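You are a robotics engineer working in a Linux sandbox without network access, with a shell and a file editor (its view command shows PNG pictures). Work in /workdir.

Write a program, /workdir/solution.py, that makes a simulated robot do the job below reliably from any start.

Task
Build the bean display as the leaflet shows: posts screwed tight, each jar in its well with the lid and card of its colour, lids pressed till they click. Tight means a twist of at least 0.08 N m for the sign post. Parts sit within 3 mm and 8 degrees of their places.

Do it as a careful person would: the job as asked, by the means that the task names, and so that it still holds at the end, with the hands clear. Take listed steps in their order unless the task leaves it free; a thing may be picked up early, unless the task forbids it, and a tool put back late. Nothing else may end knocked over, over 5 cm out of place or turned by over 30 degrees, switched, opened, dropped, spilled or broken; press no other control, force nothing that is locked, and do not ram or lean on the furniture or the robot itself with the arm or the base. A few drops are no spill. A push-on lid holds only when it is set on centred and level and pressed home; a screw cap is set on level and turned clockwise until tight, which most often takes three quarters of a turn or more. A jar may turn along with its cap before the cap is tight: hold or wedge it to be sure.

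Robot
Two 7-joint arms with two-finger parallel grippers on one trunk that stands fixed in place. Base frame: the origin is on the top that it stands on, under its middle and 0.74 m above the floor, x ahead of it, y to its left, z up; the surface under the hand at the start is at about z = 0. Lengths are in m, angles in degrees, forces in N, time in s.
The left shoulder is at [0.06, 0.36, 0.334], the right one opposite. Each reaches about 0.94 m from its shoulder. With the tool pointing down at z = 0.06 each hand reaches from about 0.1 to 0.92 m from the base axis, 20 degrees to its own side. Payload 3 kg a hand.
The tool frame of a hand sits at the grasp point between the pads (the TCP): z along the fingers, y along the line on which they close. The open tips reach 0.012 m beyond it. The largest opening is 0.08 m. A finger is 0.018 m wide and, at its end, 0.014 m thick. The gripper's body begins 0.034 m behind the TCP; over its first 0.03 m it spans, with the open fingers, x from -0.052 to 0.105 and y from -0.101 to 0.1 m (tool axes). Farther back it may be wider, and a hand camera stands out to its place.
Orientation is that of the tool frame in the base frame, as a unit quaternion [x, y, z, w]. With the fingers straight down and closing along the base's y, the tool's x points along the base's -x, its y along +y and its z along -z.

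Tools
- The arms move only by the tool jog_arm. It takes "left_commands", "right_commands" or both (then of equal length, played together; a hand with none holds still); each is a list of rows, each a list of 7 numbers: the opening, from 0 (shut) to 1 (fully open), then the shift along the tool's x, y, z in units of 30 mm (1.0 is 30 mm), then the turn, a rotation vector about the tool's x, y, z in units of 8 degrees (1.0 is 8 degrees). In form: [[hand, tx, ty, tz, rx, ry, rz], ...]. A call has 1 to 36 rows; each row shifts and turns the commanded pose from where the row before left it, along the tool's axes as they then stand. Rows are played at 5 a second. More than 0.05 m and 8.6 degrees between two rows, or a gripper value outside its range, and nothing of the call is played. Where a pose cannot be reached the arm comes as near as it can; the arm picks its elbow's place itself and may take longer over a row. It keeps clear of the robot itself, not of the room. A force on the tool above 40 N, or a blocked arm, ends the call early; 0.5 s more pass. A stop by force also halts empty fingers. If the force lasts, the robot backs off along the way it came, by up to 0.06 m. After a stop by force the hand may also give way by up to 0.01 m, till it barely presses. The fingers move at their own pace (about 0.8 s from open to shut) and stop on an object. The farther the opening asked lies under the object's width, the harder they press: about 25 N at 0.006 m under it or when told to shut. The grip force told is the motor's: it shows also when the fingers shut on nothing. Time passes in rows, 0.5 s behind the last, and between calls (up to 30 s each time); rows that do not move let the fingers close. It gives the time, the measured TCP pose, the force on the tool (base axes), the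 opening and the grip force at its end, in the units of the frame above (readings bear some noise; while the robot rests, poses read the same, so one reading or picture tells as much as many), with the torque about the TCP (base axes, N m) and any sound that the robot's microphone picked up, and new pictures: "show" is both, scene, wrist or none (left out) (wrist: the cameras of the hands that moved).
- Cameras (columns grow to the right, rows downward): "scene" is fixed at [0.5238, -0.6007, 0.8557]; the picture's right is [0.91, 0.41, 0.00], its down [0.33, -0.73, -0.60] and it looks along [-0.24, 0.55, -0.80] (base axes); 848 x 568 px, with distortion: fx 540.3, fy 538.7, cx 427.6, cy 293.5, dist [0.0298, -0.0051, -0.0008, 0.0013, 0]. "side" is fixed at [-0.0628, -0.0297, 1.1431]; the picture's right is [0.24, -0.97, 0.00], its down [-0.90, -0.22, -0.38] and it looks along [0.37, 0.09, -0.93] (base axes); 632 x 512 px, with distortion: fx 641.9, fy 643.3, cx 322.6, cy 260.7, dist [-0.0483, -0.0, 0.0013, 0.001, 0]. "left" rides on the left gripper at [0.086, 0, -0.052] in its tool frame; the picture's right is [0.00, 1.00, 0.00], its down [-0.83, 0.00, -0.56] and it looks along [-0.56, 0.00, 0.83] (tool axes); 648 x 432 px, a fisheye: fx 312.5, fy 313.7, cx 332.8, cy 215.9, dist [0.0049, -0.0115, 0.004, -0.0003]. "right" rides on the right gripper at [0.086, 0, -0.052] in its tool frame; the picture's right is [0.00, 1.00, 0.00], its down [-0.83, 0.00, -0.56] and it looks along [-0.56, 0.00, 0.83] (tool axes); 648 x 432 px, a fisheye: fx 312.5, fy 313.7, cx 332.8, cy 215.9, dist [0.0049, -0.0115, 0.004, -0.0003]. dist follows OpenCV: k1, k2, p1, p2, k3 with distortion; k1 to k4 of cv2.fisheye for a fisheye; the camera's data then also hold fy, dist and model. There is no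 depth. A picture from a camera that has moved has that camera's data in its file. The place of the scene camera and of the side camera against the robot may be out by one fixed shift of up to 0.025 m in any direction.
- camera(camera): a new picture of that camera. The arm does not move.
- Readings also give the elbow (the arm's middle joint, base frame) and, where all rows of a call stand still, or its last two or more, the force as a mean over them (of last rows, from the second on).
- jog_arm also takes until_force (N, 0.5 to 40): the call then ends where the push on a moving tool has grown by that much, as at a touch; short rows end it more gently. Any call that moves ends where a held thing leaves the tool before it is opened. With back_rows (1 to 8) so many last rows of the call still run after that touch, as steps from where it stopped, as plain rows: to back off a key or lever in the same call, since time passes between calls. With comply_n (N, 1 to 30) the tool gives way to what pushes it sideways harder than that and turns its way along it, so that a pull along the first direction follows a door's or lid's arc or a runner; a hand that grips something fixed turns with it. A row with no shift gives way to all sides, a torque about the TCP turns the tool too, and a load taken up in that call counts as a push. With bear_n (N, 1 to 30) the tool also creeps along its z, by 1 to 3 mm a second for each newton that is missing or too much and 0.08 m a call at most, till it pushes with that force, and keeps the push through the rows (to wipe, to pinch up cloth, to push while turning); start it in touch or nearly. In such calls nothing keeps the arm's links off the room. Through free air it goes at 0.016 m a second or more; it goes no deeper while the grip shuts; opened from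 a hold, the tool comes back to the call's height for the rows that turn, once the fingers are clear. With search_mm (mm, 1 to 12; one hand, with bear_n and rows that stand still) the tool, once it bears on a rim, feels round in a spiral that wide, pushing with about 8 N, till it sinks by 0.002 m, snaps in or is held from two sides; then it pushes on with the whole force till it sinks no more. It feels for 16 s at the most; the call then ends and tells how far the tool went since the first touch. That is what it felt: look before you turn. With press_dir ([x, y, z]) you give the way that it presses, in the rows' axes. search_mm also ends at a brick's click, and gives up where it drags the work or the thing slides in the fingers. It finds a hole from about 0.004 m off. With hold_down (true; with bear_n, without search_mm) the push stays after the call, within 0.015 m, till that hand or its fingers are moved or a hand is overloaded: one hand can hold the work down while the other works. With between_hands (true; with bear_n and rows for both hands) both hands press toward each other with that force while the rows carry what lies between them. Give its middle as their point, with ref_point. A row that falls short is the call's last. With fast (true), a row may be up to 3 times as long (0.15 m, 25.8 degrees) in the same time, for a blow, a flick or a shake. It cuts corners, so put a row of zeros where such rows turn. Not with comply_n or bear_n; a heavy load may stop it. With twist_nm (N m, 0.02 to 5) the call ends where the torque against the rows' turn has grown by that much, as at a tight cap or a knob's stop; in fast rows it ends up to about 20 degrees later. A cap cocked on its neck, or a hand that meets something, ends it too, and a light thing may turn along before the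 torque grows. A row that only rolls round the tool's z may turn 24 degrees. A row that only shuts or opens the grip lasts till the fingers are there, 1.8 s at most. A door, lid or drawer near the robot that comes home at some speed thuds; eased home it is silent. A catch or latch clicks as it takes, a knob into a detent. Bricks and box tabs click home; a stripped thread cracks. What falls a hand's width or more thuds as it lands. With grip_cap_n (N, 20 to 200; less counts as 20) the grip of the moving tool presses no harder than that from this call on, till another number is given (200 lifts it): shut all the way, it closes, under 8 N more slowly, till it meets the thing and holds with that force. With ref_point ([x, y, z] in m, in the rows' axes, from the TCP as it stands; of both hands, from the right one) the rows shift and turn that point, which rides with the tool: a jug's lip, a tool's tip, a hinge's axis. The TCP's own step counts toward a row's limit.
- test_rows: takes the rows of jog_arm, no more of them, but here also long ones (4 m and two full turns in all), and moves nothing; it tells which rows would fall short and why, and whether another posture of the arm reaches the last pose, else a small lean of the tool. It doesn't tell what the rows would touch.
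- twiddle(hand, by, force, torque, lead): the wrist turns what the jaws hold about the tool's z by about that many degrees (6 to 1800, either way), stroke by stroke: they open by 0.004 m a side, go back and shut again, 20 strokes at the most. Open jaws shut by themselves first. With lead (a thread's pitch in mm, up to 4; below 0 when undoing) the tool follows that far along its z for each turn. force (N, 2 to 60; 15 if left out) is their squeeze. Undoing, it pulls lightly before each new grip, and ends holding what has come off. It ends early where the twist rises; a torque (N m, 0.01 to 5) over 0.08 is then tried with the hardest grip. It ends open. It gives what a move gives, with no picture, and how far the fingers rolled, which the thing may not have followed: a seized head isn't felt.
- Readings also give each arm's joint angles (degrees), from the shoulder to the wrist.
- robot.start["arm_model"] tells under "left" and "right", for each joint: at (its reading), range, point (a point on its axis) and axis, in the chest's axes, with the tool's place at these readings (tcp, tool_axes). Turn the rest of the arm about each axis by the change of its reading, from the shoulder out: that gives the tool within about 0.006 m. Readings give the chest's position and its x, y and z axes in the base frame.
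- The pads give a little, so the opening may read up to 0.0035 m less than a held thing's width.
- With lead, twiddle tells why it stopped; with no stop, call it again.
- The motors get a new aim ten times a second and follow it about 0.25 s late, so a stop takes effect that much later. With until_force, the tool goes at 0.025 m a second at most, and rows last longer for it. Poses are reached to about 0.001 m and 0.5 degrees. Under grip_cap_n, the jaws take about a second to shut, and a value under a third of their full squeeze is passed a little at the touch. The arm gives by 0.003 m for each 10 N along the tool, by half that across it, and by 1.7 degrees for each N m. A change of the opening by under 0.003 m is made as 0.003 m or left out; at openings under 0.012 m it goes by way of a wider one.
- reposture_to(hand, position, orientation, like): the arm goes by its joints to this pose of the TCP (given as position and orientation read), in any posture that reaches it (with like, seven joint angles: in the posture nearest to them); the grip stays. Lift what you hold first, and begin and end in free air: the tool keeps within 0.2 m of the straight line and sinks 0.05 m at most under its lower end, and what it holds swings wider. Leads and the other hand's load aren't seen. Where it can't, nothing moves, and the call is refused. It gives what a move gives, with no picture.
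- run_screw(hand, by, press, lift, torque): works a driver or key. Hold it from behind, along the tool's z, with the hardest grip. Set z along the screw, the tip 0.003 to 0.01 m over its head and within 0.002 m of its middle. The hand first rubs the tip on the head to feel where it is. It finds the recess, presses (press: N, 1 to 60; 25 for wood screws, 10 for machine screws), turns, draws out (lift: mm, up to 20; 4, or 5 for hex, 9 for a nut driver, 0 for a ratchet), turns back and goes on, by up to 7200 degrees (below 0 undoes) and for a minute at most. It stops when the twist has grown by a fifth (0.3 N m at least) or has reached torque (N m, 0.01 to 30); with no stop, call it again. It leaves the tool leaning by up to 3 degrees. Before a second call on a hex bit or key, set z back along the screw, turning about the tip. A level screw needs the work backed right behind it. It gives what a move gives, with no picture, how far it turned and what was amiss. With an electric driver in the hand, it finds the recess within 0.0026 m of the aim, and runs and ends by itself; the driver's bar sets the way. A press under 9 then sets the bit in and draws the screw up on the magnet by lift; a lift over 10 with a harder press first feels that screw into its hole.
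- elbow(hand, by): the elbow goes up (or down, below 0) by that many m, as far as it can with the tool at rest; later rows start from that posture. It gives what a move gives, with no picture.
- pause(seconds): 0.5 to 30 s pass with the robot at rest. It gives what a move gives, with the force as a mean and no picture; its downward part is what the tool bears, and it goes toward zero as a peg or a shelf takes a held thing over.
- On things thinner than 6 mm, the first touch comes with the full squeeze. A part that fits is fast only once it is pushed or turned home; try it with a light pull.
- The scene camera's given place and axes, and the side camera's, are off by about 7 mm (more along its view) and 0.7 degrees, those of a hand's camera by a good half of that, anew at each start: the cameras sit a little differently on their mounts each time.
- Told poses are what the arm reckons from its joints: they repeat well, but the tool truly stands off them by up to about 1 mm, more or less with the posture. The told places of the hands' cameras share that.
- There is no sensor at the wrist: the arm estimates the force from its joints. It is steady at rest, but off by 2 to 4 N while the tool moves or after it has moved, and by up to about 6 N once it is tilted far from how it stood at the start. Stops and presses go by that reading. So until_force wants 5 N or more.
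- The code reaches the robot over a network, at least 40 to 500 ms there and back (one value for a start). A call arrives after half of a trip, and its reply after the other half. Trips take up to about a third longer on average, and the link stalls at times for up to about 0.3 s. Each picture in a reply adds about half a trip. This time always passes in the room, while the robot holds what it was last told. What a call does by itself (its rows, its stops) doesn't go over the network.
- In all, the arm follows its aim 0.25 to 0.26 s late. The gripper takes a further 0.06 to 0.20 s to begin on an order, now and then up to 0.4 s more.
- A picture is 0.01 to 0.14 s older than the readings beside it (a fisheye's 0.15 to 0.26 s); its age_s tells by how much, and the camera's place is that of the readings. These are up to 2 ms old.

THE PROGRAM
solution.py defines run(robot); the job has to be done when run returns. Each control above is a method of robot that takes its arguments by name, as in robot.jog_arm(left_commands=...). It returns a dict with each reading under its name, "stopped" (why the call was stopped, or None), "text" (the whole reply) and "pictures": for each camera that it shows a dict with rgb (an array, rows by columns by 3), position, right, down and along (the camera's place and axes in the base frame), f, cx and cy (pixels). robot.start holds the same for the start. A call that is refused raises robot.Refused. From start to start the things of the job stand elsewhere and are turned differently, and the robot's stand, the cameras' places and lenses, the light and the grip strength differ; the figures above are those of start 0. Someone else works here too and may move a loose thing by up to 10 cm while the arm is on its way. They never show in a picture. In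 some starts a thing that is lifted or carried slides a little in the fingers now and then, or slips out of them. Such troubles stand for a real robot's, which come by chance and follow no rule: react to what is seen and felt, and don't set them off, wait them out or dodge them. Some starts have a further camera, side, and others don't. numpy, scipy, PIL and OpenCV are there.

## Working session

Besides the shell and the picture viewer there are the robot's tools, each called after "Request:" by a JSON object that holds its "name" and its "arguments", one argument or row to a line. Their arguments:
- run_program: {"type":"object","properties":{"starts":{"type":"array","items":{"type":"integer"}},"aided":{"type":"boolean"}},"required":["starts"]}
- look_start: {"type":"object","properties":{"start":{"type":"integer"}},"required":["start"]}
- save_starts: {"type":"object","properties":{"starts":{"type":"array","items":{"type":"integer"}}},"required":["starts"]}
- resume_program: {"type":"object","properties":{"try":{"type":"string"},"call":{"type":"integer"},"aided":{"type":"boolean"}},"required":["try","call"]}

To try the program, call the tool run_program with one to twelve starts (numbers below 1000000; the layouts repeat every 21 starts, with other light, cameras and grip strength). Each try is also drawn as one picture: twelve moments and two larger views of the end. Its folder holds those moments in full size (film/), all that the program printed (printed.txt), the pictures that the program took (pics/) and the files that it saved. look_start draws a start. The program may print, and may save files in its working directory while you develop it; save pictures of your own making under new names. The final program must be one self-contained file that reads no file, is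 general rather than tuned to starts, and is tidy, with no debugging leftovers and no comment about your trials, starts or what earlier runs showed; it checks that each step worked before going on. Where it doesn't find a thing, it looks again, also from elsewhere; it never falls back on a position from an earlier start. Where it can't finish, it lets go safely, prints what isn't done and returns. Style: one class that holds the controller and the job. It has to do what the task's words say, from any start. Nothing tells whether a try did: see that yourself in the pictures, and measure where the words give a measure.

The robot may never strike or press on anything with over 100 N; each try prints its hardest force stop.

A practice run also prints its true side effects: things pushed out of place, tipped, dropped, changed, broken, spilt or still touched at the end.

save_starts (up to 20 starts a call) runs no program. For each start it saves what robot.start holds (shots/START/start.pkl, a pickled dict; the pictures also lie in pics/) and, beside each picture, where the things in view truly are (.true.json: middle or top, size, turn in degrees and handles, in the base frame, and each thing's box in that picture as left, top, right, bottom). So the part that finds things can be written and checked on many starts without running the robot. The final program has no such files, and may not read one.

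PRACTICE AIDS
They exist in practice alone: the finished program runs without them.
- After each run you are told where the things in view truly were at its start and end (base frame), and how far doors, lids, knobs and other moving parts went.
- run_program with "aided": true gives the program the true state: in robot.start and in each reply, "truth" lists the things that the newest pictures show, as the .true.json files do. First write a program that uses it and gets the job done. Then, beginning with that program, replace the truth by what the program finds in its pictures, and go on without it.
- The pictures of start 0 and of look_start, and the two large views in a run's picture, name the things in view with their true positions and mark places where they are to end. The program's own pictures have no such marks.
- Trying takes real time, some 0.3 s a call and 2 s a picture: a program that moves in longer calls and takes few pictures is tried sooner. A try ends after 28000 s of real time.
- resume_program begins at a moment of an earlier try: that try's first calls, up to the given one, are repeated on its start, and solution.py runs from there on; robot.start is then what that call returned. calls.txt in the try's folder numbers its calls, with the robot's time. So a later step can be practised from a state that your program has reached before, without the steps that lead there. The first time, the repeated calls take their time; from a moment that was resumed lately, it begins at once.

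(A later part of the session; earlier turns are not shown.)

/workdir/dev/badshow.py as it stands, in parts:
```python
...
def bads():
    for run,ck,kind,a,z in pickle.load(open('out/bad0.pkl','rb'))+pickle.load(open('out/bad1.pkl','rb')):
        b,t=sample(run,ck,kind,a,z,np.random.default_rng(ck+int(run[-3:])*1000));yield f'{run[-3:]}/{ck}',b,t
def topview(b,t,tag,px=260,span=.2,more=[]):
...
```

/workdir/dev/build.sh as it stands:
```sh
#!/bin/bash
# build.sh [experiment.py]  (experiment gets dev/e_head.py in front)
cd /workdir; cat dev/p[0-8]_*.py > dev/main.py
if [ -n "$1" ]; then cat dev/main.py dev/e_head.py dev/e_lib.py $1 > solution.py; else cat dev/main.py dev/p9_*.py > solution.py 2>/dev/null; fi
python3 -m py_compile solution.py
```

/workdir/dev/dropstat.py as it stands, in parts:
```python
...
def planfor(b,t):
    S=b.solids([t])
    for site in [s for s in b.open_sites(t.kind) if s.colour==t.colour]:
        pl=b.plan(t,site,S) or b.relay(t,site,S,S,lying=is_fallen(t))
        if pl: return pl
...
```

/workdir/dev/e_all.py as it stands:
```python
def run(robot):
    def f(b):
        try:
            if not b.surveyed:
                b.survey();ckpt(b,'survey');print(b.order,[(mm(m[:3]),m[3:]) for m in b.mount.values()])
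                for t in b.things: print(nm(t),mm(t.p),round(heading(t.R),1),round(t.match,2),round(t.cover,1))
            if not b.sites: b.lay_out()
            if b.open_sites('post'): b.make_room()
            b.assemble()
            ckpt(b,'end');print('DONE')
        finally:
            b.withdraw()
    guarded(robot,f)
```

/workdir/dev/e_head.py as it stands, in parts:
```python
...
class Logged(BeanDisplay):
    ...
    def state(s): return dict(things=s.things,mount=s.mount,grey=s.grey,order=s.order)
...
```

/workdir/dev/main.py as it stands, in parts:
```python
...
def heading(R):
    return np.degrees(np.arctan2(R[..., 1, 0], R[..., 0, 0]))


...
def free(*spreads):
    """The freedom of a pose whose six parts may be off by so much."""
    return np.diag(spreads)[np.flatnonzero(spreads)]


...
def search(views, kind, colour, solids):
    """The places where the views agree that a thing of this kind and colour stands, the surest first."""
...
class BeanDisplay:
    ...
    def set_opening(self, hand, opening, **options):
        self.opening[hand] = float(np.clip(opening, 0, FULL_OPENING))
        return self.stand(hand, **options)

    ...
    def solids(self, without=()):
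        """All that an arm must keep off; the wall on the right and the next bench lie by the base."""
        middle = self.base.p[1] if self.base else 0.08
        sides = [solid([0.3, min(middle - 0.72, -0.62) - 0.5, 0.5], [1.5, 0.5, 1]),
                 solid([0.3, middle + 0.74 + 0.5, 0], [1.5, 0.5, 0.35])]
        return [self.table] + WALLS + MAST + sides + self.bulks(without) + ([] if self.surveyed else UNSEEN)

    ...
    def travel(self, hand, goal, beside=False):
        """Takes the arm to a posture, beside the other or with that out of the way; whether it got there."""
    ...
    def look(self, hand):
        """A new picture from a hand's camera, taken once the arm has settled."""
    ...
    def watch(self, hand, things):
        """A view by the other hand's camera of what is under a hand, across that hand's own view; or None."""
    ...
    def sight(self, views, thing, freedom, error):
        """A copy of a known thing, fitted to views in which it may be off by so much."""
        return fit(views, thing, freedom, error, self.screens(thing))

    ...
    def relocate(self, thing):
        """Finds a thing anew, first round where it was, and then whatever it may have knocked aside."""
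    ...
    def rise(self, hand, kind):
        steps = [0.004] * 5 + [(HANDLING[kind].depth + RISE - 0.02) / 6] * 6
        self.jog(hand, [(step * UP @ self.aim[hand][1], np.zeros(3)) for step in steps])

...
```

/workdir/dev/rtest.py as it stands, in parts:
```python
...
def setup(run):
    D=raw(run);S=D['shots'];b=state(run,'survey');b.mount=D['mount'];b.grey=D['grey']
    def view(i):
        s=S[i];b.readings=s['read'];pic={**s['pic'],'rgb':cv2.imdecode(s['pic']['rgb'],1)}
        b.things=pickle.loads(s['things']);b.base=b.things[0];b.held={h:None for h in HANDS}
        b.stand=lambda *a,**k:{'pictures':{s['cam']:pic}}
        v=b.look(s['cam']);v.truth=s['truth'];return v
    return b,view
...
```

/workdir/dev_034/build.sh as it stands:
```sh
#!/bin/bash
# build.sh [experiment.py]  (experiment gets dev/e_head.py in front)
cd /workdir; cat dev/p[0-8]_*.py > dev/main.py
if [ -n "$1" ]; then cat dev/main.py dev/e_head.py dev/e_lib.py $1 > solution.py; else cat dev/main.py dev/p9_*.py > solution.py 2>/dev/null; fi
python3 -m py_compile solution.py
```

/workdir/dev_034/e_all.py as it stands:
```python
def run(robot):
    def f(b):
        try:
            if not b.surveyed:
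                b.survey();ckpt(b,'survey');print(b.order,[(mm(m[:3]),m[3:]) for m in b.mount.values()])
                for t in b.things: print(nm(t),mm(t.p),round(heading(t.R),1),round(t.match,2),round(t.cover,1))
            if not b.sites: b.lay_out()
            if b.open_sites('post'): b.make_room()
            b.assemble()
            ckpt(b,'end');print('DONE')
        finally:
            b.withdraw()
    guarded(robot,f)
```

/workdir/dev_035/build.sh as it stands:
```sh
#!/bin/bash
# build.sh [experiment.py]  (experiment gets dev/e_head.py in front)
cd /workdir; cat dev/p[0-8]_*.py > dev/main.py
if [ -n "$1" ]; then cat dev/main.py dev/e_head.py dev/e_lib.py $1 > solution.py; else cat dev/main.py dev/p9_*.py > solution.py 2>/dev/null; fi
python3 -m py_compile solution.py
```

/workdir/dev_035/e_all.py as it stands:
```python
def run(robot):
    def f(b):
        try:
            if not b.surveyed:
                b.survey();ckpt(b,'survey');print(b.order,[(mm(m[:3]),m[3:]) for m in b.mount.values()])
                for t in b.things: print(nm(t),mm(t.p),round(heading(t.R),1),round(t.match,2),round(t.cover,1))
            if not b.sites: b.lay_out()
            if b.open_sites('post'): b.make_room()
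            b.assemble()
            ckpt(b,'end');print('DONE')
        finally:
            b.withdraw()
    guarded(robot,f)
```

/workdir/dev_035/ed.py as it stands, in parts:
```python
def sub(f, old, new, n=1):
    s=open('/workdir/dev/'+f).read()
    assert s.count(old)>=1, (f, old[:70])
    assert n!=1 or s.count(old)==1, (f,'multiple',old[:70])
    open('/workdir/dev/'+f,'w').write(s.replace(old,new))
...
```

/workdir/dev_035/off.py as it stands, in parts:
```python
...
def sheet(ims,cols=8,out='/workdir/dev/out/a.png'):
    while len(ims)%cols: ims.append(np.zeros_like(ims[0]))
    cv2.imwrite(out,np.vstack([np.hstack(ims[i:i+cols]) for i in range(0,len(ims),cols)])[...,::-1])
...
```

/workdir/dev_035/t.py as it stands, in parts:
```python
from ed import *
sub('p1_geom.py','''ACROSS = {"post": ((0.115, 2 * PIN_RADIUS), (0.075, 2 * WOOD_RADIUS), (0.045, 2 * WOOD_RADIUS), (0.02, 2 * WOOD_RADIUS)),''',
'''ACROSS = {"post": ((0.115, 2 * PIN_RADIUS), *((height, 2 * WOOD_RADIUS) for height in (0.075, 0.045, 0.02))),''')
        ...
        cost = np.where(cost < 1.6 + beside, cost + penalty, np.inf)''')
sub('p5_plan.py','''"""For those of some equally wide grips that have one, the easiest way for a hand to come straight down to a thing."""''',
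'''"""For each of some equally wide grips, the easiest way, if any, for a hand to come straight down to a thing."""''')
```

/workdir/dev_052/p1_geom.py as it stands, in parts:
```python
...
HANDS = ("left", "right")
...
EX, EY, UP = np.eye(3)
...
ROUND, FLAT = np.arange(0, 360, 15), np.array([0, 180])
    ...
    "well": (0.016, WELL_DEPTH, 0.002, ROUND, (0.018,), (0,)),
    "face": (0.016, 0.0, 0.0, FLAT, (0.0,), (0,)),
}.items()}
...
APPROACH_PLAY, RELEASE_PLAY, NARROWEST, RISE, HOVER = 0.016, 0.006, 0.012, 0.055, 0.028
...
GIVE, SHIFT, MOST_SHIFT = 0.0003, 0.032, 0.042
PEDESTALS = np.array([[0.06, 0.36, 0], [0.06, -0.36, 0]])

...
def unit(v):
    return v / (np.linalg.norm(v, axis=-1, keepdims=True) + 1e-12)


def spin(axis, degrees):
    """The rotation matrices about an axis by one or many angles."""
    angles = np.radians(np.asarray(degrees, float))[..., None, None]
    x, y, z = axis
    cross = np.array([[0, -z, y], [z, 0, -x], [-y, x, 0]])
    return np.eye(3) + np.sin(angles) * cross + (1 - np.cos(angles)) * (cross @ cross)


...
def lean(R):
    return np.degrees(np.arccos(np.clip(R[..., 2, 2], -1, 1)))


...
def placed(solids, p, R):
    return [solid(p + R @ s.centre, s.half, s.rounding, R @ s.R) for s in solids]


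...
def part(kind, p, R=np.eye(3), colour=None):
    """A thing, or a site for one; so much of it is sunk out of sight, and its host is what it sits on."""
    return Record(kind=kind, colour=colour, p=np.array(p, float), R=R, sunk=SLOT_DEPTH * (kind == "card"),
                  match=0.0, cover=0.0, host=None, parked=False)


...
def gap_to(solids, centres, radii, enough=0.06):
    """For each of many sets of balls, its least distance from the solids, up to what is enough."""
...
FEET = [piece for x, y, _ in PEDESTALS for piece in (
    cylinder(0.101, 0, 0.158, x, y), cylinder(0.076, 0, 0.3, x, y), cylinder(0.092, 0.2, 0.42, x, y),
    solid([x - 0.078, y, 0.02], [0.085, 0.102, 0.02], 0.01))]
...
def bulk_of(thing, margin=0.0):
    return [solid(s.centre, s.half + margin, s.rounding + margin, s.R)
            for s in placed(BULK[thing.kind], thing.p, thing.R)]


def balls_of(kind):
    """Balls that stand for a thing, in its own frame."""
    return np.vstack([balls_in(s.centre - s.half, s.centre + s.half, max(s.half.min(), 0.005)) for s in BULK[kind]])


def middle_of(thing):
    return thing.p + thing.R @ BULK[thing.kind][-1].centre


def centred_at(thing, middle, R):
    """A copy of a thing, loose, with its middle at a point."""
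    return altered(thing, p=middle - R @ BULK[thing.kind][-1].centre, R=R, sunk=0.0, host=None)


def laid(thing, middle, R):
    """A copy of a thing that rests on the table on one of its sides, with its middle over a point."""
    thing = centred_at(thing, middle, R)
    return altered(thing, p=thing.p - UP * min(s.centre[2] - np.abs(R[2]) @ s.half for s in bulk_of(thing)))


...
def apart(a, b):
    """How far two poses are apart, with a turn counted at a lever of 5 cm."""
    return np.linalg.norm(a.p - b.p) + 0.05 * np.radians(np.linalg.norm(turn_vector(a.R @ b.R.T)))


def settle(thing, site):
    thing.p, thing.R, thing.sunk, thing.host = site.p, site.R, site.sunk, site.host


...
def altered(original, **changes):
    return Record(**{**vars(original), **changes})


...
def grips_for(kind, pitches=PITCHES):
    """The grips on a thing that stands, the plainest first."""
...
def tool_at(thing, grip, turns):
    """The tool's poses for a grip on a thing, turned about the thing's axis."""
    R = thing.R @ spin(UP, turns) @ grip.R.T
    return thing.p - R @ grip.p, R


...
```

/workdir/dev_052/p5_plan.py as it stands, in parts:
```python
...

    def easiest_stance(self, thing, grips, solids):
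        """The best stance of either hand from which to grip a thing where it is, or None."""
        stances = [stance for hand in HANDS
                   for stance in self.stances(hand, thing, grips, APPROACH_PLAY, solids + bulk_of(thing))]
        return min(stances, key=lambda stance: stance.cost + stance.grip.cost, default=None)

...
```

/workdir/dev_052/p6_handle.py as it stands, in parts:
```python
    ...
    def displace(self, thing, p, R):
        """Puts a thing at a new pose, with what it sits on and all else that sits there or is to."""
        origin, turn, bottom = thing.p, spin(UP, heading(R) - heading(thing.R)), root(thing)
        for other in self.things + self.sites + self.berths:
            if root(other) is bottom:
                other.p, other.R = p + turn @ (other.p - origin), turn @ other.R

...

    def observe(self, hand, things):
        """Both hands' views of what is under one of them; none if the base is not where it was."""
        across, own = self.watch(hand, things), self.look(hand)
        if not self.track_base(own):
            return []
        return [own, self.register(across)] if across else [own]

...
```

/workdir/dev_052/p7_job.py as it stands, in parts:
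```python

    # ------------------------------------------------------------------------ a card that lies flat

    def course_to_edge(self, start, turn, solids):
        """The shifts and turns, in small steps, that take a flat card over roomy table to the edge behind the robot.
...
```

```bash
cd /workdir/dev; sed -n 1,135p p4_look.py; grep -n "^def fit" -A62 p2_vision.py
```

```text
    # ------------------------------------------------------------------------------------- looking

    def look(self, hand):
        """A new picture from a hand's camera, taken once the arm has settled."""
        picture = self.stand(hand, 2, show="wrist")["pictures"][hand]
        rgb = np.array(picture["rgb"], np.uint8)
        tints = rgb[20:280:4, 80:-80:4].reshape(-1, 3).astype(np.float32) + 1
        grey = self.grey.setdefault(hand, np.median(tints / tints[:, 1:2], 0))
        axes = np.array([picture["right"], picture["down"], picture["along"]]).T
        view = Record(hand=hand, rgb=rgb, grey=grey, maps=paint_maps(rgb / grey), told_p=np.array(picture["position"]),
                      told_R=Rotation.from_matrix(axes).as_matrix(), lens=np.r_[picture["dist"][::-1], 1],
                      focal=np.array([picture["f"], picture["fy"]]), centre=np.array([picture["cx"], picture["cy"]]),
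                      solids=placed(hand_solids(self.width(hand)), *self.pose(hand))
                      + self.robot_solids(hand) + self.arm_solids(hand, 3))
        return mounted(view, self.mount[hand])

    def arm_solids(self, hand, last):
        """An arm's links, up to some last one, as they stand in the way of a camera."""
        arm = self.arms[hand]
        return [solid(centre, [0.85 * radius] * 3, 0.85 * radius) for centre, radius, link
                in zip(link_balls(arm, self.joints(hand)[None])[0], arm.balls[:, 3], arm.link) if link <= last]

    def robot_solids(self, hand):
        """The rest of the robot, as it stands in the way of a hand's camera."""
        mate = self.mate(hand)
        return (FEET + MAST + self.arm_solids(mate, 6)
                + placed(hand_solids(self.width(mate)) + HAND_FITTINGS, *self.pose(mate)))

    def look_from(self, hand, eyes, R, penalty=0.0, other=False):
        """The view from the best of some camera places, or None. The other arm stays if it is to count."""
        beside = other is not False
        q, cost = self.postures_for(hand, eyes - R @ CAMERA_AT, R, self.solids(), other)
        penalty = penalty + np.linalg.norm(q - self.joints(hand), axis=1) / 250
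        cost = np.where(cost < 1.6 + beside, cost + penalty, np.inf)
        order = np.argsort(cost)[:np.isfinite(cost).sum()]
        clear = (q[i] for i in order if self.posture_gap(hand, q[i:i + 1], other)[0] > 0.015)
        for posture in itertools.islice(clear, 4):
            if self.travel(hand, posture, beside):
                return self.look(hand)
        return None

    def look_at(self, hand, target, distance, unlike=(), pitches=(0, 17, 34)):
        """A view of a point, with the camera turned otherwise than in the given views; or None."""
        R = np.array([pointing_down(yaw, pitch) for yaw in range(0, 360, 30) for pitch in pitches])
        along = R @ CAMERA_ALONG
        eyes = target - distance * along
        penalty = np.where(hidden(target, eyes, FEET + MAST + self.bulks(within=target)), np.inf, 0.0)
        for view in unlike:
            penalty += 3 * np.exp(-((along - view.R[:, 2]) ** 2).sum(1) / 0.15
                                  - ((R[:, :, 1] - view.R[:, 0]) ** 2).sum(1) / 1.5)
        return self.look_from(hand, eyes, R, penalty)

    def look_down(self, hand, x, y, z, pitch):
        return self.look_from(hand, np.array([[x, y, z]]), pointing_down(0, pitch)[None])

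    def watch(self, hand, things):
        """A view by the other hand's camera of what is under a hand, across that hand's own view; or None."""
        mate = self.mate(hand)
        if self.watcher == mate:
            return self.look(mate)
        points = np.vstack([OUTLINES[thing.kind].point @ thing.R.T + thing.p for thing in things])
        points = points[self.random.choice(len(points), 60)]
        solids = self.robot_solids(mate) + self.bulks(things)
        facing = np.array([pointing_down(yaw, pitch) for yaw in range(0, 360, 20) for pitch in (65, 78, 91, 104)] * 3)
        distance, along = np.repeat([0.21, 0.29, 0.38], len(facing) // 3), facing @ CAMERA_ALONG
        eyes = points.mean(0) - distance[:, None] * along
        blind = np.array([hidden(eye, points, solids).mean() for eye in eyes])
        penalty = 8 * blind + 8 * distance - 3 * np.abs(along @ self.pose(hand)[1][:, 1])
        order, rolls = np.argsort(penalty)[:(blind < 0.75).sum()], spin(unit(CAMERA_ALONG), range(0, 360, 45))
        for first in range(0, len(order), 24):
            some = np.repeat(order[first:first + 24], len(rolls))
            view = self.look_from(mate, eyes[some], facing[some] @ np.resize(rolls, (len(some), 3, 3)), penalty[some],
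                                  np.array([self.joints(hand), self.stance.above, self.stance.below]))
            if view:
                self.watcher = mate
                return view
        return None

    def register(self, view):
        """Shifts a view by what the base shows its place to be off."""
        solids = self.bulks([self.base]) + [piece for thing in self.in_hands() for piece in bulk_of(thing, 0.003)]
        seen = fit([view], self.base, free(0.001, 0.001, 0.0007, 0.15, 0.15, 0.2), 0.003, solids)
        if seen.match > 0.5 and seen.cover > 0.08:
            turn = self.base.R @ seen.R.T
            view.p, view.R = self.base.p + turn @ (view.p - seen.p), turn @ view.R
        return view

    # ----------------------------------------------------------------------------------- the survey

    def sight_base(self, view, base):
        seen = fit([view], base, free(0.02, 0.02, 0.02, 2, 2, 3), 0.016, [])
        return seen if seen.match > 0.7 and seen.cover > 0.55 else None

    def find_base(self):
        for hand, x, y in (("right", 0.26, -0.02), ("left", 0.26, 0.1), ("right", 0.36, -0.2), ("left", 0.38, 0.0)):
            view = self.look_down(hand, x, y, 0.42, 34)
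            seen = view and self.sight_base(view, find_bar([view], "base", "wood", BASE_HALF, BASE_TOP))
            if seen:
                self.base = part("base", seen.p * [1, 1, 0], spin(UP, heading(seen.R)))
                self.things.append(self.base)
                return view
        raise RuntimeError("the base was not found")

    def survey_side(self, hand, views):
        """Adds views of the base from all round and of one side of the table; calibrates the camera on them."""
        side, middle = SIDE[hand], self.base.p[1]
        for _ in range(5):
            view = self.look_at(hand, self.base.p + BASE_TOP * UP, 0.3, [v for v in views if v.hand == hand])
            views += [view] if view else []
        for place in ((0.18, side * 0.14, 0.34, 34), (0.42, middle + side * 0.08, 0.40, 10),
                      (0.44, middle + side * 0.33, 0.38, 25), (0.26, middle + side * 0.48, 0.36, 34)):
            view = self.look_down(hand, *place)
            views += [view] if view else []
        own = [view for view in views if view.hand == hand]
        sightings = [(view, seen) for view in own if (seen := self.sight_base(view, self.base))]
        if len(sightings) < 3:
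            raise RuntimeError(f"the {hand} camera could not be calibrated on the base")
        self.mount[hand], p, R = solve_mount(*zip(*sightings))
        for view in own:
            mounted(view, self.mount[hand])
        return p, R

    def identify(self, views, wanted, found):
        """Adds the wanted parts that the views show to those found, and returns those still wanted."""
        missing = []
        for kind, colour, count in wanted:
            places = [thing for thing in search(views, kind, colour, bulk_of(self.base))
                      if certainty(thing) > (0.7 if kind == "disc" else 0.45)]
            if len(places) < count:
                missing.append((kind, colour, count))
            else:
                found += places[:count]
        return missing

214:def fit(views, thing, freedom, error, solids):
215-    """A copy of a thing that may be off by some error, moved so that its outline lies on the pictures' edges.
216-
217-    Each row of freedom is a likely shift and turn. The copy's match is the share that was found of its
218-    outline's samples in sight, and its cover how many whole outlines those make.
219-    """
220-    thing = altered(thing)
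221-    moved = np.zeros(len(freedom))
222-    widest = np.array([max(4.0, error * view.focal[0] / np.linalg.norm(thing.p - view.p)) for view in views])
223-    for reaches in np.geomspace(widest, 2, 4 + (widest > 12).any()):
224-        shown = [(view, *showing(view, thing, solids)) for view in views]
225-        found = [(*find_edges(view, thing, rows, reach), np.full(len(rows), reach))
226-                 for (view, rows, _), reach in zip(shown, reaches) if len(rows) > 5]
227-        if not found:
228-            return altered(thing, match=0.0, cover=0.0, samples=0)
229-        offset, sure, pull, reach = (np.concatenate(column) for column in zip(*found))
230-        pull, step = pull @ freedom.T, np.zeros(len(freedom))
231-        for share in (0.6, 0.4, 0.25, 0.2):
232-            weight = sure / (1 + ((offset - pull @ step) / share / reach) ** 2) / (reach / 2) ** 2
233-            step = np.linalg.solve((pull.T * weight) @ pull + np.eye(len(freedom)), pull.T @ (weight * offset) - moved)
234-        moved += step
235-        thing.p, thing.R = thing.p + step @ freedom[:, :3], turn_matrix(step @ freedom[:, 3:]) @ thing.R
236-        thing.match = np.mean(sure * ramp(np.abs(offset - pull @ step), 2.2, 1.0))
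237-        thing.cover, thing.samples = sum(len(rows) / max(whole, 1) for _, rows, whole in shown), len(sure)
238-    return thing
239-
240-
241-def certainty(thing):
242-    return thing.match * thing.cover / (thing.cover + 0.3)
243-
244-
245-def support(thing):
246-    """The evidence for a fitted pose: samples that were found count for it, and those that were not against."""
247-    return (thing.match - 0.4) * thing.samples
248-
249-
250-def free(*spreads):
251-    """The freedom of a pose whose six parts may be off by so much."""
252-    return np.diag(spreads)[np.flatnonzero(spreads)]
253-
254-
255-def sliding(thing, spread):
256-    """The freedom of a thing on the table."""
257-    turns = thing.kind in ("card", "sign", "base") or thing.kind in STEPS and abs(thing.R[2, 2]) < 0.9
258-    return free(spread, spread, 0, 0, 0, 1000 * spread * turns)
259-
260-
261-def pivoting(thing, pivot, shifts, turns):
262-    """The freedom of a thing that may be shifted so, and turned so about a point."""
263-    return np.vstack([np.c_[shifts, 0 * shifts], np.c_[np.radians(np.cross(turns, thing.p - pivot)), turns]])
264-
265-
266-# ----------------------------------------------------------------------------------------- finding
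267-
268-def mounted(view, mount):
269-    """Puts a view where its camera truly is: off the told place by the mount's shift and turn."""
270-    view.p, view.R = view.told_p + view.told_R @ mount[:3], view.told_R @ turn_matrix(mount[3:])
271-    return view
272-
273-
274-def find_bar(views, kind, paint, half, height):
275-    """The long flat-topped thing whose top best fills with a paint while its surroundings don't."""
276-    cell = 0.004
```

```bash
cd /workdir/dev; cat > shoved.py <<'E'
from rtest import *
import re
def pairs(run):
    return [(int(m[1]),m[2]) for m in re.finditer(r'#(\d+) (take_aim|seen_in|finish) v2',open(f'/workdir/runs/{run}/log.txt').read())]
for run in sys.argv[1:]:
    b,view=setup(run);n=0
    for i,who in pairs(run):
        V=[view(i-1),view(i)];n+=1
        still=b.sight(V,b.base,free(.0005,.0005,0,0,0,.1),.002)
        moved=b.sight(V,b.base,free(.005,.005,0,0,0,1.5),.012)
        d=np.abs(np.array([moved.p+moved.R@[0,y,0]-still.p-still.R@[0,y,0] for y in(-.15,.15)])).max()
        if d>.002 or still.match<.55: print(run,i,who,f'still {still.match:.2f} moved {moved.match:.2f} c{moved.cover:.2f} n{moved.samples}',((moved.p-b.base.p)*1000)[:2].round(1),(heading(moved.R)-heading(b.base.R)).round(1),flush=True)
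    print(run,n)
E
(timeout 560 python3 shoved.py 053_start12{2,3,4,6,7,8,9} 053_start130 > out/s0.txt 2>&1 &); timeout 560 python3 shoved.py 053_start131 050_start11{2,3,4,5,6,7,8} > out/s1.txt 2>&1; sleep 5; cat out/s1.txt out/s0.txt | cut -c1-100 | head -90
```

```text
053_start131 48 take_aim still 0.00 moved 0.00 c0.00 n0 [0. 0.] 0.0
053_start131 50 seen_in still 0.00 moved 0.00 c0.00 n0 [0. 0.] 0.0
053_start131 57 take_aim still 0.80 moved 0.81 c0.15 n45 [ 1.3 -0.7] 0.6
053_start131 71 seen_in still 0.64 moved 0.79 c0.36 n102 [-1.6 -6. ] -0.0
053_start131 73 take_aim still 0.62 moved 0.86 c0.53 n151 [-0.5 -6.9] 0.0
053_start131 75 take_aim still 0.62 moved 0.81 c0.54 n153 [-0.1 -7.7] -0.1
053_start131 77 take_aim still 0.62 moved 0.81 c0.53 n151 [-0.4 -7.5] -0.1
053_start131 79 seen_in still 0.64 moved 0.81 c0.34 n99 [-0.1 -8.3] -0.1
053_start131 81 take_aim still 0.00 moved 0.00 c0.00 n0 [0. 0.] 0.0
053_start131 83 seen_in still 0.00 moved 0.00 c0.00 n0 [0. 0.] 0.0
053_start131 86 take_aim still 0.49 moved 0.81 c0.71 n206 [-0.3 -7.1] -0.4
053_start131 90 take_aim still 0.49 moved 0.81 c0.71 n206 [-0.4 -7.1] -0.3
053_start131 92 take_aim still 0.49 moved 0.80 c0.71 n206 [-0.5 -7. ] -0.3
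053_start131 94 take_aim still 0.49 moved 0.81 c0.71 n205 [-0.9 -6.7] -0.1
053_start131 96 take_aim still 0.00 moved 0.00 c0.00 n0 [0. 0.] 0.0
053_start131 98 seen_in still 0.00 moved 0.00 c0.00 n0 [0. 0.] 0.0
053_start131 101 take_aim still 0.47 moved 0.85 c0.70 n203 [-0.7 -6.2] 0.1
053_start131 103 take_aim still 0.60 moved 0.84 c0.93 n265 [ 0.1 -5.4] 0.1
053_start131 105 seen_in still 0.63 moved 0.76 c0.62 n178 [ 0.  -2.8] 0.0
053_start131 145 take_aim still 0.72 moved 0.67 c0.55 n154 [0.8 2.9] 0.1
053_start131 168 seen_in still 0.54 moved 0.55 c0.56 n162 [-0.3 -0.4] -0.4
053_start131 70
050_start112 48 take_aim still 0.78 moved 0.81 c0.25 n75 [ 0.5 -2.7] -0.6
050_start112 50 seen_in still 0.49 moved 0.39 c0.04 n12 [-0.9 -1.2] 0.1
050_start112 120 seen_in still 0.55 moved 0.55 c0.46 n135 [-0.9 -1.1] -0.9
050_start112 139 take_aim still 0.49 moved 0.49 c0.41 n118 [-3.1 -0.8] -1.4
050_start112 141 seen_in still 0.50 moved 0.49 c0.37 n109 [-3.  -0.7] -1.5
050_start112 143 finish still 0.48 moved 0.53 c0.43 n124 [-2.8 -0.4] -1.5
050_start112 150 finish still 0.54 moved 0.61 c0.33 n95 [0.2 2.2] 0.1
050_start112 54
050_start113 21 take_aim still 0.84 moved 0.89 c1.15 n325 [-1.9 -0.8] -0.8
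050_start113 23 seen_in still 0.82 moved 0.86 c1.09 n309 [-1.9 -0.7] -0.8
050_start113 25 finish still 0.80 moved 0.87 c1.09 n308 [-2.2 -1.6] -0.9
050_start113 35 take_aim still 0.81 moved 0.80 c0.98 n285 [-1. -1.] -0.6
050_start113 39 finish still 0.80 moved 0.81 c0.87 n251 [-1.2 -1.8] -0.8
050_start113 128 take_aim still 0.54 moved 0.52 c0.28 n77 [-2.7 -0.6] -1.2
050_start113 130 seen_in still 0.58 moved 0.57 c0.23 n64 [-2.6 -0.8] -1.5
050_start113 132 finish still 0.65 moved 0.59 c0.30 n81 [-2.4 -0.7] -1.2
050_start113 52
050_start114 119 seen_in still 0.47 moved 0.46 c0.46 n136 [ 0. -1.] -0.1
050_start114 121 finish still 0.48 moved 0.48 c0.56 n164 [ 0.3 -0.9] -0.2
050_start114 52
050_start115 52
050_start116 21 take_aim still 0.56 moved 1.00 c0.13 n33 [1.7 0.2] 0.5
050_start116 23 seen_in still 0.52 moved 0.99 c0.13 n33 [2.1 0.2] 0.4
050_start116 26 take_aim still 0.68 moved 0.73 c1.15 n339 [3.2 0.4] 0.5
050_start116 28 seen_in still 0.66 moved 0.77 c1.09 n322 [ 3.2 -1.8] 0.8
050_start116 30 finish still 0.72 moved 0.73 c1.06 n314 [3.3 0. ] 0.5
050_start116 68 seen_in still 0.54 moved 0.63 c0.30 n85 [-0.1 -2.6] -0.2
050_start116 101 take_aim still 0.79 moved 0.83 c0.54 n147 [1.1 0.7] 0.6
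050_start116 122 take_aim still 0.58 moved 0.59 c0.60 n171 [-0.   1.4] 0.7
050_start116 126 seen_in still 0.46 moved 0.47 c0.48 n140 [-0.1 -0.9] -0.1
050_start116 128 finish still 0.60 moved 0.62 c0.64 n183 [ 1.3 -0.2] 0.5
050_start116 145 take_aim still 0.44 moved 0.50 c0.46 n133 [-0.3 -0.8] -0.9
050_start116 147 seen_in still 0.49 moved 0.53 c0.31 n90 [2.7 0.4] 0.2
050_start116 149 finish still 0.51 moved 0.59 c0.48 n136 [-0.7 -0.7] -0.6
050_start116 57
050_start117 143 seen_in still 0.68 moved 0.61 c0.32 n85 [-1.6  0. ] 0.3
050_start117 53
050_start118 127 take_aim still 0.49 moved 0.50 c0.26 n72 [-4. -1.] -1.7
050_start118 129 seen_in still 0.51 moved 0.55 c0.23 n64 [-3.5 -1.2] -1.7
050_start118 131 finish still 0.53 moved 0.53 c0.29 n80 [-3.7 -1.2] -1.7
050_start118 134 take_aim still 0.49 moved 0.54 c0.24 n66 [-3.   0.8] 1.4
050_start118 136 seen_in still 0.61 moved 0.60 c0.19 n53 [-2.6  1.2] 1.9
050_start118 138 finish still 0.54 moved 0.57 c0.26 n70 [-3.3  0.6] 1.5
050_start118 51
053_start122 32 finish still 0.82 moved 0.84 c1.10 n320 [-0.  -0.7] -0.7
053_start122 51
053_start123 21 take_aim still 0.94 moved 0.92 c0.89 n252 [1.3 0.3] 0.5
053_start123 23 seen_in still 0.92 moved 0.92 c0.82 n232 [1.5 0.2] 0.6
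053_start123 76 seen_in still 0.54 moved 0.56 c0.62 n186 [0.  0.2] 0.1
053_start123 83 seen_in still 0.53 moved 0.58 c0.46 n130 [0.1 0.7] -0.7
053_start123 95 take_aim still 0.62 moved 0.62 c0.77 n217 [2.8 1.1] 0.8
053_start123 97 seen_in still 0.55 moved 0.65 c0.65 n184 [2.3 0.2] 1.0
053_start123 104 seen_in still 0.52 moved 0.52 c0.55 n156 [ 0.5 -0.1] -0.1
053_start123 118 seen_in still 0.52 moved 0.55 c0.35 n99 [-0.1  0.2] 0.1
053_start123 137 take_aim still 0.42 moved 0.51 c0.38 n108 [-3.8  0.5] 1.7
053_start123 141 finish still 0.49 moved 0.52 c0.37 n107 [-4.2 -0.1] 1.4
053_start123 51
053_start124 56 seen_in still 0.76 moved 0.81 c0.48 n139 [ 1.2 -0.1] -0.7
053_start124 135 take_aim still 0.48 moved 0.52 c0.29 n81 [-3.9 -1.2] -1.7
053_start124 137 seen_in still 0.47 moved 0.48 c0.26 n74 [-3.7 -1.2] -1.9
053_start124 139 finish still 0.54 moved 0.54 c0.28 n79 [-3.6 -1.1] -1.6
053_start124 142 take_aim still 0.55 moved 0.63 c0.30 n84 [-1.6  1.1] 1.6
053_start124 146 finish still 0.65 moved 0.63 c0.33 n90 [-3.1  0.6] 1.3
053_start124 53
053_start126 70 finish still 0.88 moved 0.87 c0.39 n108 [1.1 0.2] 0.5
053_start126 53
053_start127 140 take_aim still 0.52 moved 0.45 c0.30 n85 [-0.9 -0.7] -0.4
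053_start127 55
```

```bash
cd /workdir; for d in runs/044_* runs/050_* runs/053_* runs/034_*; do awk -v d=${d#runs/} '/== /{split($0,a,"== ");split(a[2],b," \\[");cur=b[1];sub(/.* /,"",cur)} /bear 8 .*search/{s=$0;sub(/.*sank/,"",s);sub(/ F .*/,"",s);print cur,d,s}' $d/log.txt; done | grep -v start131 | sort | awk '{printf "%s %s;", $1, substr($2,10); for(i=3;i<=NF;i++) printf " %s",$i; print ""}' | sed 's/went//' | column -c 200 | head -70
```

```text
bash: column: command not found
```

```bash
cd /workdir; python3 - <<'E'
import glob,re,collections
out=collections.defaultdict(list)
for f in sorted(sum([glob.glob(f'runs/{r}_*/log.txt') for r in('034','044','050','053')],[])):
    if '131' in f: continue
    for l in open(f):
        m=re.search(r'== (\w+ )?(\w+) \[',l)
        if m: k=m[2]
        m=re.search(r"bear 8 .*search.*sank (\S+) went \[\s*(\S+)\s+(\S+)",l)
        if m: out[k].append(f'{-float(m[1]):.0f}/{(float(m[2])**2+float(m[3])**2)**.5:.1f}')
for k,v in out.items(): print(k,len(v),' '.join(v))
E
```

```text
lid 62 7/2.3 8/0.7 6/0.9 7/2.3 7/2.0 6/1.1 8/2.8 7/4.0 8/0.3 8/1.8 6/4.1 7/0.4 6/1.7 8/0.6 7/2.3 9/4.2 6/0.4 7/0.8 8/0.4 7/2.0 7/0.9 7/2.3 7/0.6 7/2.3 7/3.9 8/0.3 7/4.0 7/2.7 9/0.6 7/1.6 7/1.1 9/1.6 7/2.6 7/1.2 8/0.6 7/2.9 8/0.5 8/0.6 8/0.6 8/1.7 7/0.3 8/0.5 6/0.8 7/2.6 7/2.1 8/1.0 6/3.1 6/1.9 7/1.4 6/5.8 5/0.7 8/3.0 7/2.6 6/2.3 7/0.4 7/0.9 9/0.8 8/0.9 8/0.3 6/5.0 7/2.8 7/2.2
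card 13 11/0.5 14/4.1 13/2.9 14/3.2 14/1.3 14/3.7 14/1.0 14/2.6 10/2.2 13/1.6 14/1.8 13/3.3 13/1.9
sign 2 22/0.5 57/0.5
finial 3 10/1.3 11/0.4 11/0.5
jar 2 4/1.7 13/0.6
```

```bash
cd /workdir/dev; cat ed.py; grep -n '"face"' p*.py | cut -c1-150; python3 - <<'E'
from ed import *
sub('p6_handle.py','''    def observe(self, hand, things):
        """Both hands' views of what is under one of them; none if the base is not where it was."""
        across, own = self.watch(hand, things), self.look(hand)
''','''    def note_shove(self, views):
        """Follows the base farther, where the views clearly speak for its having been shoved."""
        still = self.sight(views, self.base, free(0.0005, 0.0005, 0, 0, 0, 0.1), 0.002)
        shoved = self.sight(views, self.base, free(0.005, 0.005, 0, 0, 0, 1.5), 0.012)
        if shoved.match > max(still.match + 0.12, 0.7) and shoved.cover > 0.3 and apart(shoved, still) > 0.003:
            self.displace(self.base, shoved.p, shoved.R)

    def observe(self, hand, things):
        """Both hands' views of what is under one of them; none if the base is not where it was."""
        across, own = self.watch(hand, things), self.look(hand)
        if across:
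            self.note_shove([across, own])
''')
sub('p1_geom.py','''"face": (0.016, 0.0, 0.0, FLAT, (0.0,), (0,)),''','''"face": (0.016, 0.0, 0.0, ROUND, (0.0,), (0,)),''')
E
cat out/s0.txt | tail -22 | cut -c1-100; grep -n "NOT SEEN" -B6 -A6 ../runs/053_start124/log.txt | cut -c1-140
```

```text
def sub(f, old, new, n=1):
    s=open('/workdir/dev/'+f).read()
    assert s.count(old)>=1, (f, old[:70])
    assert n!=1 or s.count(old)==1, (f,'multiple',old[:70])
    open('/workdir/dev/'+f,'w').write(s.replace(old,new))
def between(f, start, end, new):
    s=open('/workdir/dev/'+f).read()
    i=s.index(start); j=s.index(end,i+1) if end else len(s)
    open('/workdir/dev/'+f,'w').write(s[:i]+new+s[j:])
p1_geom.py:69:    "face": (0.016, 0.0, 0.0, FLAT, (0.0,), (0,)),
p1_geom.py:248:    "face": [cylinder(CARD_HALF[2], 0, 0)],
p7_job.py:30:        arm, balls = self.arms[hand], hand_balls(hand, HANDLING["face"].width)
p7_job.py:45:        ways = list(itertools.product(grips_for("face", DRAG_PITCHES), ROUND))
p7_job.py:80:        face = part("face", np.r_[(card.p + FACE * card.R[:, 2])[:2], highest])
p7_job.py:92:            self.rise(hand, "face")
053_start124 135 take_aim still 0.48 moved 0.52 c0.29 n81 [-3.9 -1.2] -1.7
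053_start124 137 seen_in still 0.47 moved 0.48 c0.26 n74 [-3.7 -1.2] -1.9
053_start124 139 finish still 0.54 moved 0.54 c0.28 n79 [-3.6 -1.1] -1.6
053_start124 142 take_aim still 0.55 moved 0.63 c0.30 n84 [-1.6  1.1] 1.6
053_start124 146 finish still 0.65 moved 0.63 c0.33 n90 [-3.1  0.6] 1.3
053_start124 53
053_start126 70 finish still 0.88 moved 0.87 c0.39 n108 [1.1 0.2] 0.5
053_start126 53
053_start127 140 take_aim still 0.52 moved 0.45 c0.30 n85 [-0.9 -0.7] -0.4
053_start127 55
053_start128 95 seen_in still 0.61 moved 0.65 c0.47 n131 [-1.6  0.5] 0.7
053_start128 109 seen_in still 0.55 moved 0.66 c0.37 n107 [ 1.1 -2.2] -0.2
053_start128 116 seen_in still 0.63 moved 0.72 c0.46 n130 [0.6 1.2] 0.7
053_start128 51
053_start129 53 seen_in still 0.63 moved 0.59 c0.41 n116 [-0.4 -0.1] -0.8
053_start129 102 seen_in still 0.68 moved 0.72 c0.38 n103 [-0.8 -0.1] -0.6
053_start129 125 finish still 0.54 moved 0.56 c0.61 n168 [0.2 0.1] 0.1
053_start129 51
053_start130 46 seen_in still 0.76 moved 0.74 c0.54 n157 [ 1.4 -0.1] -0.6
053_start130 143 take_aim still 0.52 moved 0.51 c0.26 n72 [-0.3  0.2] -0.0
053_start130 145 seen_in still 0.52 moved 0.47 c0.24 n68 [-3.5 -1.1] -1.6
053_start130 56
123-   [310] jog_arm left stopped in row 8 (left hand): FORCE [258.2 -94.9  88.1] [ 0.7 -0.4  2.2]
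124-       {'clock': 869.1, 'the left tool went since the first touch': [-0.0031, 0.0039, 0.0005]}
125-   [313] bear 8 {'search_mm': 3} sank -5.7 went [-3.4  4.7 -4.4] F [-0.2 -6.5  4.3]
126-   [313] lower True off [-3.3  4.6  3.2] F [-0.2 -6.5  4.3] w 0.0515
127-      #77 track_base base m0.50 c0.21 d[-0.3  0.1  0. ] r[0.   0.   0.03]
128-      #77 seen_in v2 m0.61 c0.80 d[-0.3  0.2 -0.1] r0.2 lean1.3
129:   NOT SEEN IN [-2.3  4.6  3.2]
130-   [316] SHORT left by [-0.5  1.9 -2.6] [0.58 0.04 0.  ] at [254.3 -88.3 146.1] q [  64.5    8.2    2.1  139.9   -1.9   31.7 -126.6] | [
131-      #79 track_base base m0.61 c0.33 d[-0.1  0.3  0. ] r[ 0.    0.   -0.02]
132-      #79 take_aim v2 m0.74 c1.32 d[-0.4 -0.2  0.4] r1.1 lean1.2
133-   [322] jog_arm left stopped in row 8 (left hand): FORCE [257.9 -96.1  87.6] [-0.5  0.2  0.8]
134-   [323] jog_arm left stopped in row 9 (left hand): it sank and bears again, or is held from two sides [258.6 -96.6  82.3] [-1.3  1.2  3
135-       {'clock': 889.5, 'the left tool went since the first touch': [0.0004, -0.0004, -0.005]}
```

```bash
cd /workdir/dev; sed -n 178,200p p1_geom.py; python3 - <<'E'
from ed import *
sub('p7_job.py','''
    # ------------------------------------------------------------------------ a card that lies flat
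''','''
    # --------------------------------------------------------------------- a part that is hemmed in

    def ways_out(self, thing, solids):
        """The level directions in which a thing can be pushed, those that end in the most room first."""
        ways, balls = spin(UP, ROUND) @ EX, balls_of(thing.kind)
        centres = thing.p + balls[:, :3] @ thing.R.T
        gaps = [gap_to(solids, centres + length * ways[:, None], balls[:, 3], 0.001)
                for length in np.linspace(0, NUDGE, 6)]
        rings = middle_of(thing) * [1, 1, 0] + 0.045 * UP + NUDGE * ways[:, None] + 0.07 * ways
        room = gap_to(solids, rings.reshape(-1, 1, 3), np.zeros(1), 0.08).reshape(len(ways), -1).mean(1)
        unbarred = (np.min(gaps, 0) >= gaps[0]) & ((rings[..., 0].min(1) > self.table.edge) | (ways[:, 0] > 0))
        return [ways[i] for i in np.argsort(-room) if unbarred[i]]

    def nudge(self, thing):
        """Pushes a part that no grip gets at toward open table with the fingertips; False if they can't."""
        others, middle = self.solids([thing])[1:], middle_of(thing)
        for way in self.ways_out(thing, others + FEET):
            behind = middle - np.arange(0.03, 0.2, 0.002)[:, None] * way
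            behind = behind[np.argmax(gap_to(bulk_of(thing), behind[:, None], np.zeros(1)) > 0.025)]
            spot = part("face", np.r_[behind[:2], max(middle[2] - 0.01, 0)])
            stance = self.easiest_stance(spot, grips_for("face"), self.solids() + placed(others, -NUDGE * way, np.eye(3)), 0)
            if stance:
                self.set_opening(stance.hand, 0)
            if stance and self.travel(stance.hand, stance.above) and self.descend(spot, stance):
                self.move(stance.hand, self.aim[stance.hand][0] + NUDGE * way, step=0.003, until_force=8)
                self.rise(stance.hand, "face")
                self.relocate(thing)
                return True
        return False

    # ------------------------------------------------------------------------ a card that lies flat
''')
sub('p5_plan.py','''    def easiest_stance(self, thing, grips, solids):
        """The best stance of either hand from which to grip a thing where it is, or None."""
        stances = [stance for hand in HANDS
                   for stance in self.stances(hand, thing, grips, APPROACH_PLAY, solids + bulk_of(thing))]''','''    def easiest_stance(self, thing, grips, solids, play=APPROACH_PLAY):
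        """The best stance of either hand from which to grip a thing where it is, or None."""
        stances = [stance for hand in HANDS
                   for stance in self.stances(hand, thing, grips, play, solids + bulk_of(thing))]''')
E
cat > nsim.py <<'E'
from badshow import *
def rig(b,t,rng):
    b.set_opening=lambda *a,**k:None;b.travel=lambda *a:True;b.rise=lambda *a:None;b.relocate=lambda t:None
    def descend(spot,st): b.aim[st.hand]=tool_at(spot,st.grip,st.turn);return True
    def move(h,p,**k):
        d=unit(p-b.aim[h][0])*(NUDGE-.01);s=centred_at(t,middle_of(t)+d,t.R);balls=balls_of(t.kind)
        for _ in range(5):
            u=centred_at(t,middle_of(t)+d,spin(UP,rng.normal(0,20))@t.R)
            if gap_to(b.solids([t])[1:],(u.p+balls[:,:3]@u.R.T)[None],balls[:,3])[0]>0: s=u;break
        settle(t,s)
    b.descend,b.move=descend,move
def j125():
    b=state('053_start125',245);t=one(b,'jar','red');settle(t,laid(t,np.array([.188,.281,0]),spin(UP,72)@spin(EY,90)));yield '125',b,t
if __name__=='__main__':
  ims=[]
  for i,(name,b,t) in enumerate(itertools.chain(j125(),(c for c in bads() if c[2].kind!='lid' or lean(c[2].R)<90 or int(c[0][-1])%3==0))):
    if i%2!=int(sys.argv[1]): continue
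    rig(b,t,np.random.default_rng(i));trail=[];t0=time.time();res='no'
    for k in range(5):
        trail.append(altered(t))
        if not b.nudge(t): res='STUCK';break
        if planfor(b,t): res='ok';break
    print(name,t.kind,round(lean(t.R)),res,k+1,f'{time.time()-t0:.0f}s',flush=True)
    if res!='ok': ims.append(topview(b,t,f'{name} {res}',more=trail))
  if ims: sheet(ims,6,f'/workdir/dev/out/n{sys.argv[1]}.png')
E
(timeout 560 python3 nsim.py 0 > out/s0.txt 2>&1 &); timeout 560 python3 nsim.py 1 > out/s1.txt 2>&1; sleep 20; cat out/s0.txt out/s1.txt | sort -k2
```

```text
def distance_to(body, points):
    """The signed distance of points from a solid."""
    q = np.abs((points - body.centre) @ body.R) - body.half
    x, y, z = q[..., 0] + body.rounding, q[..., 1] + body.rounding, q[..., 2]
    flat = np.hypot(np.maximum(x, 0), np.maximum(y, 0)) + np.minimum(np.maximum(x, y), 0) - body.rounding
    return np.hypot(np.maximum(flat, 0), np.maximum(z, 0)) + np.minimum(np.maximum(flat, z), 0)


def gap_to(solids, centres, radii, enough=0.06):
    """For each of many sets of balls, its least distance from the solids, up to what is enough."""
    middle = centres.mean(1)
    extent = (np.linalg.norm(centres - middle[:, None], axis=-1) + radii).max(1)
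    least = np.full(len(centres), enough)
    for body, bound in zip(solids, solids and distance_to(stacked(solids), middle) - extent):
        near = bound < least
        if near.any():
            least[near] = np.minimum(least[near], (distance_to(body, centres[near]) - radii).min(1))
    return least


def gap_between(centres, radii, others, other_radii):
           ^^^^^^^
           ^^^^^^^
  File "/workdir/dev/nsim.py", line 21, in <module>
  File "/workdir/dev/nsim.py", line 21, in <module>
AttributeError: 'BeanDisplay' object has no attribute 'nudge'
AttributeError: 'BeanDisplay' object has no attribute 'nudge'
Traceback (most recent call last):
Traceback (most recent call last):
```

```bash
cd /workdir; dev/build.sh dev/e_all.py; cd dev; (timeout 560 python3 nsim.py 0 > out/s0.txt 2>&1 &); timeout 560 python3 nsim.py 1 > out/s1.txt 2>&1; while pgrep -f nsim.py >/dev/null && [ $SECONDS -lt 565 ] && pgrep -f "^python3 nsim" >/dev/null; do sleep 3; done; cat out/s0.txt out/s1.txt | sort -k2
```

```text
                                 ^^^^^
                                 ^^^^^
               ~~~~~~~~~~~~~^^^^^^^^^^^^^^^^^^^^^^
               ~~~~~~~~~~~~~^^^^^^^^^^^^^^^^^^^^^^
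           ~~~~~~~^^^
           ~~~~~~~^^^
  File "/workdir/dev/main.py", line 1886, in ways_out
  File "/workdir/dev/main.py", line 1886, in ways_out
  File "/workdir/dev/main.py", line 1895, in nudge
  File "/workdir/dev/main.py", line 1895, in nudge
  File "/workdir/dev/nsim.py", line 21, in <module>
  File "/workdir/dev/nsim.py", line 21, in <module>
Traceback (most recent call last):
Traceback (most recent call last):
NameError: name 'NUDGE' is not defined
NameError: name 'NUDGE' is not defined
    if not b.nudge(t): res='STUCK';break
    if not b.nudge(t): res='STUCK';break
    for way in self.ways_out(thing, others + FEET):
    for way in self.ways_out(thing, others + FEET):
```

```bash
cd /workdir/dev; python3 - <<'E'
from ed import *
sub('p1_geom.py','''PEDESTALS = np''','''# How far a part that is hemmed in is pushed at a time.
NUDGE = 0.055
PEDESTALS = np''')
E
cd ..; dev/build.sh dev/e_all.py; cd dev; timeout 560 python3 nsim.py 0 > out/s0.txt 2>&1 & timeout 560 python3 nsim.py 1 > out/s1.txt 2>&1; wait; cat out/s0.txt out/s1.txt | sort -k2
```

```text
112/596 finial 90 STUCK 1 1s
129/622 finial 90 STUCK 2 9s
128/525 finial 90 no 5 40s
116/54 finial 90 ok 1 1s
113/557 finial 90 ok 1 2s
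126/557 finial 90 ok 1 4s
123/571 finial 90 ok 1 6s
124/546 finial 90 ok 2 12s
127/618 finial 90 ok 2 8s
116/649 finial 90 ok 3 11s
119/616 finial 90 ok 4 13s
130/126 jar 90 STUCK 1 1s
125 jar 90 ok 1 5s
113/180 jar 90 ok 1 9s
118/280 lid 0 STUCK 1 1s
128/273 lid 180 STUCK 1 1s
130/340 lid 180 no 5 20s
127/340 lid 180 no 5 22s
131/589 lid 180 no 5 25s
116/280 lid 180 no 5 26s
123/260 lid 180 ok 1 3s
122/270 lid 180 ok 1 6s
122/300 lid 180 ok 2 10s
126/350 lid 180 ok 2 9s
113/266 lid 180 ok 3 14s
121/68 post 90 STUCK 1 0s
125/54 post 90 STUCK 1 0s
127/120 post 90 STUCK 2 3s
114/72 post 90 ok 1 1s
118/52 post 90 ok 1 1s
129/117 post 90 ok 1 1s
115/66 post 90 ok 1 2s
126/53 post 90 ok 2 6s
```

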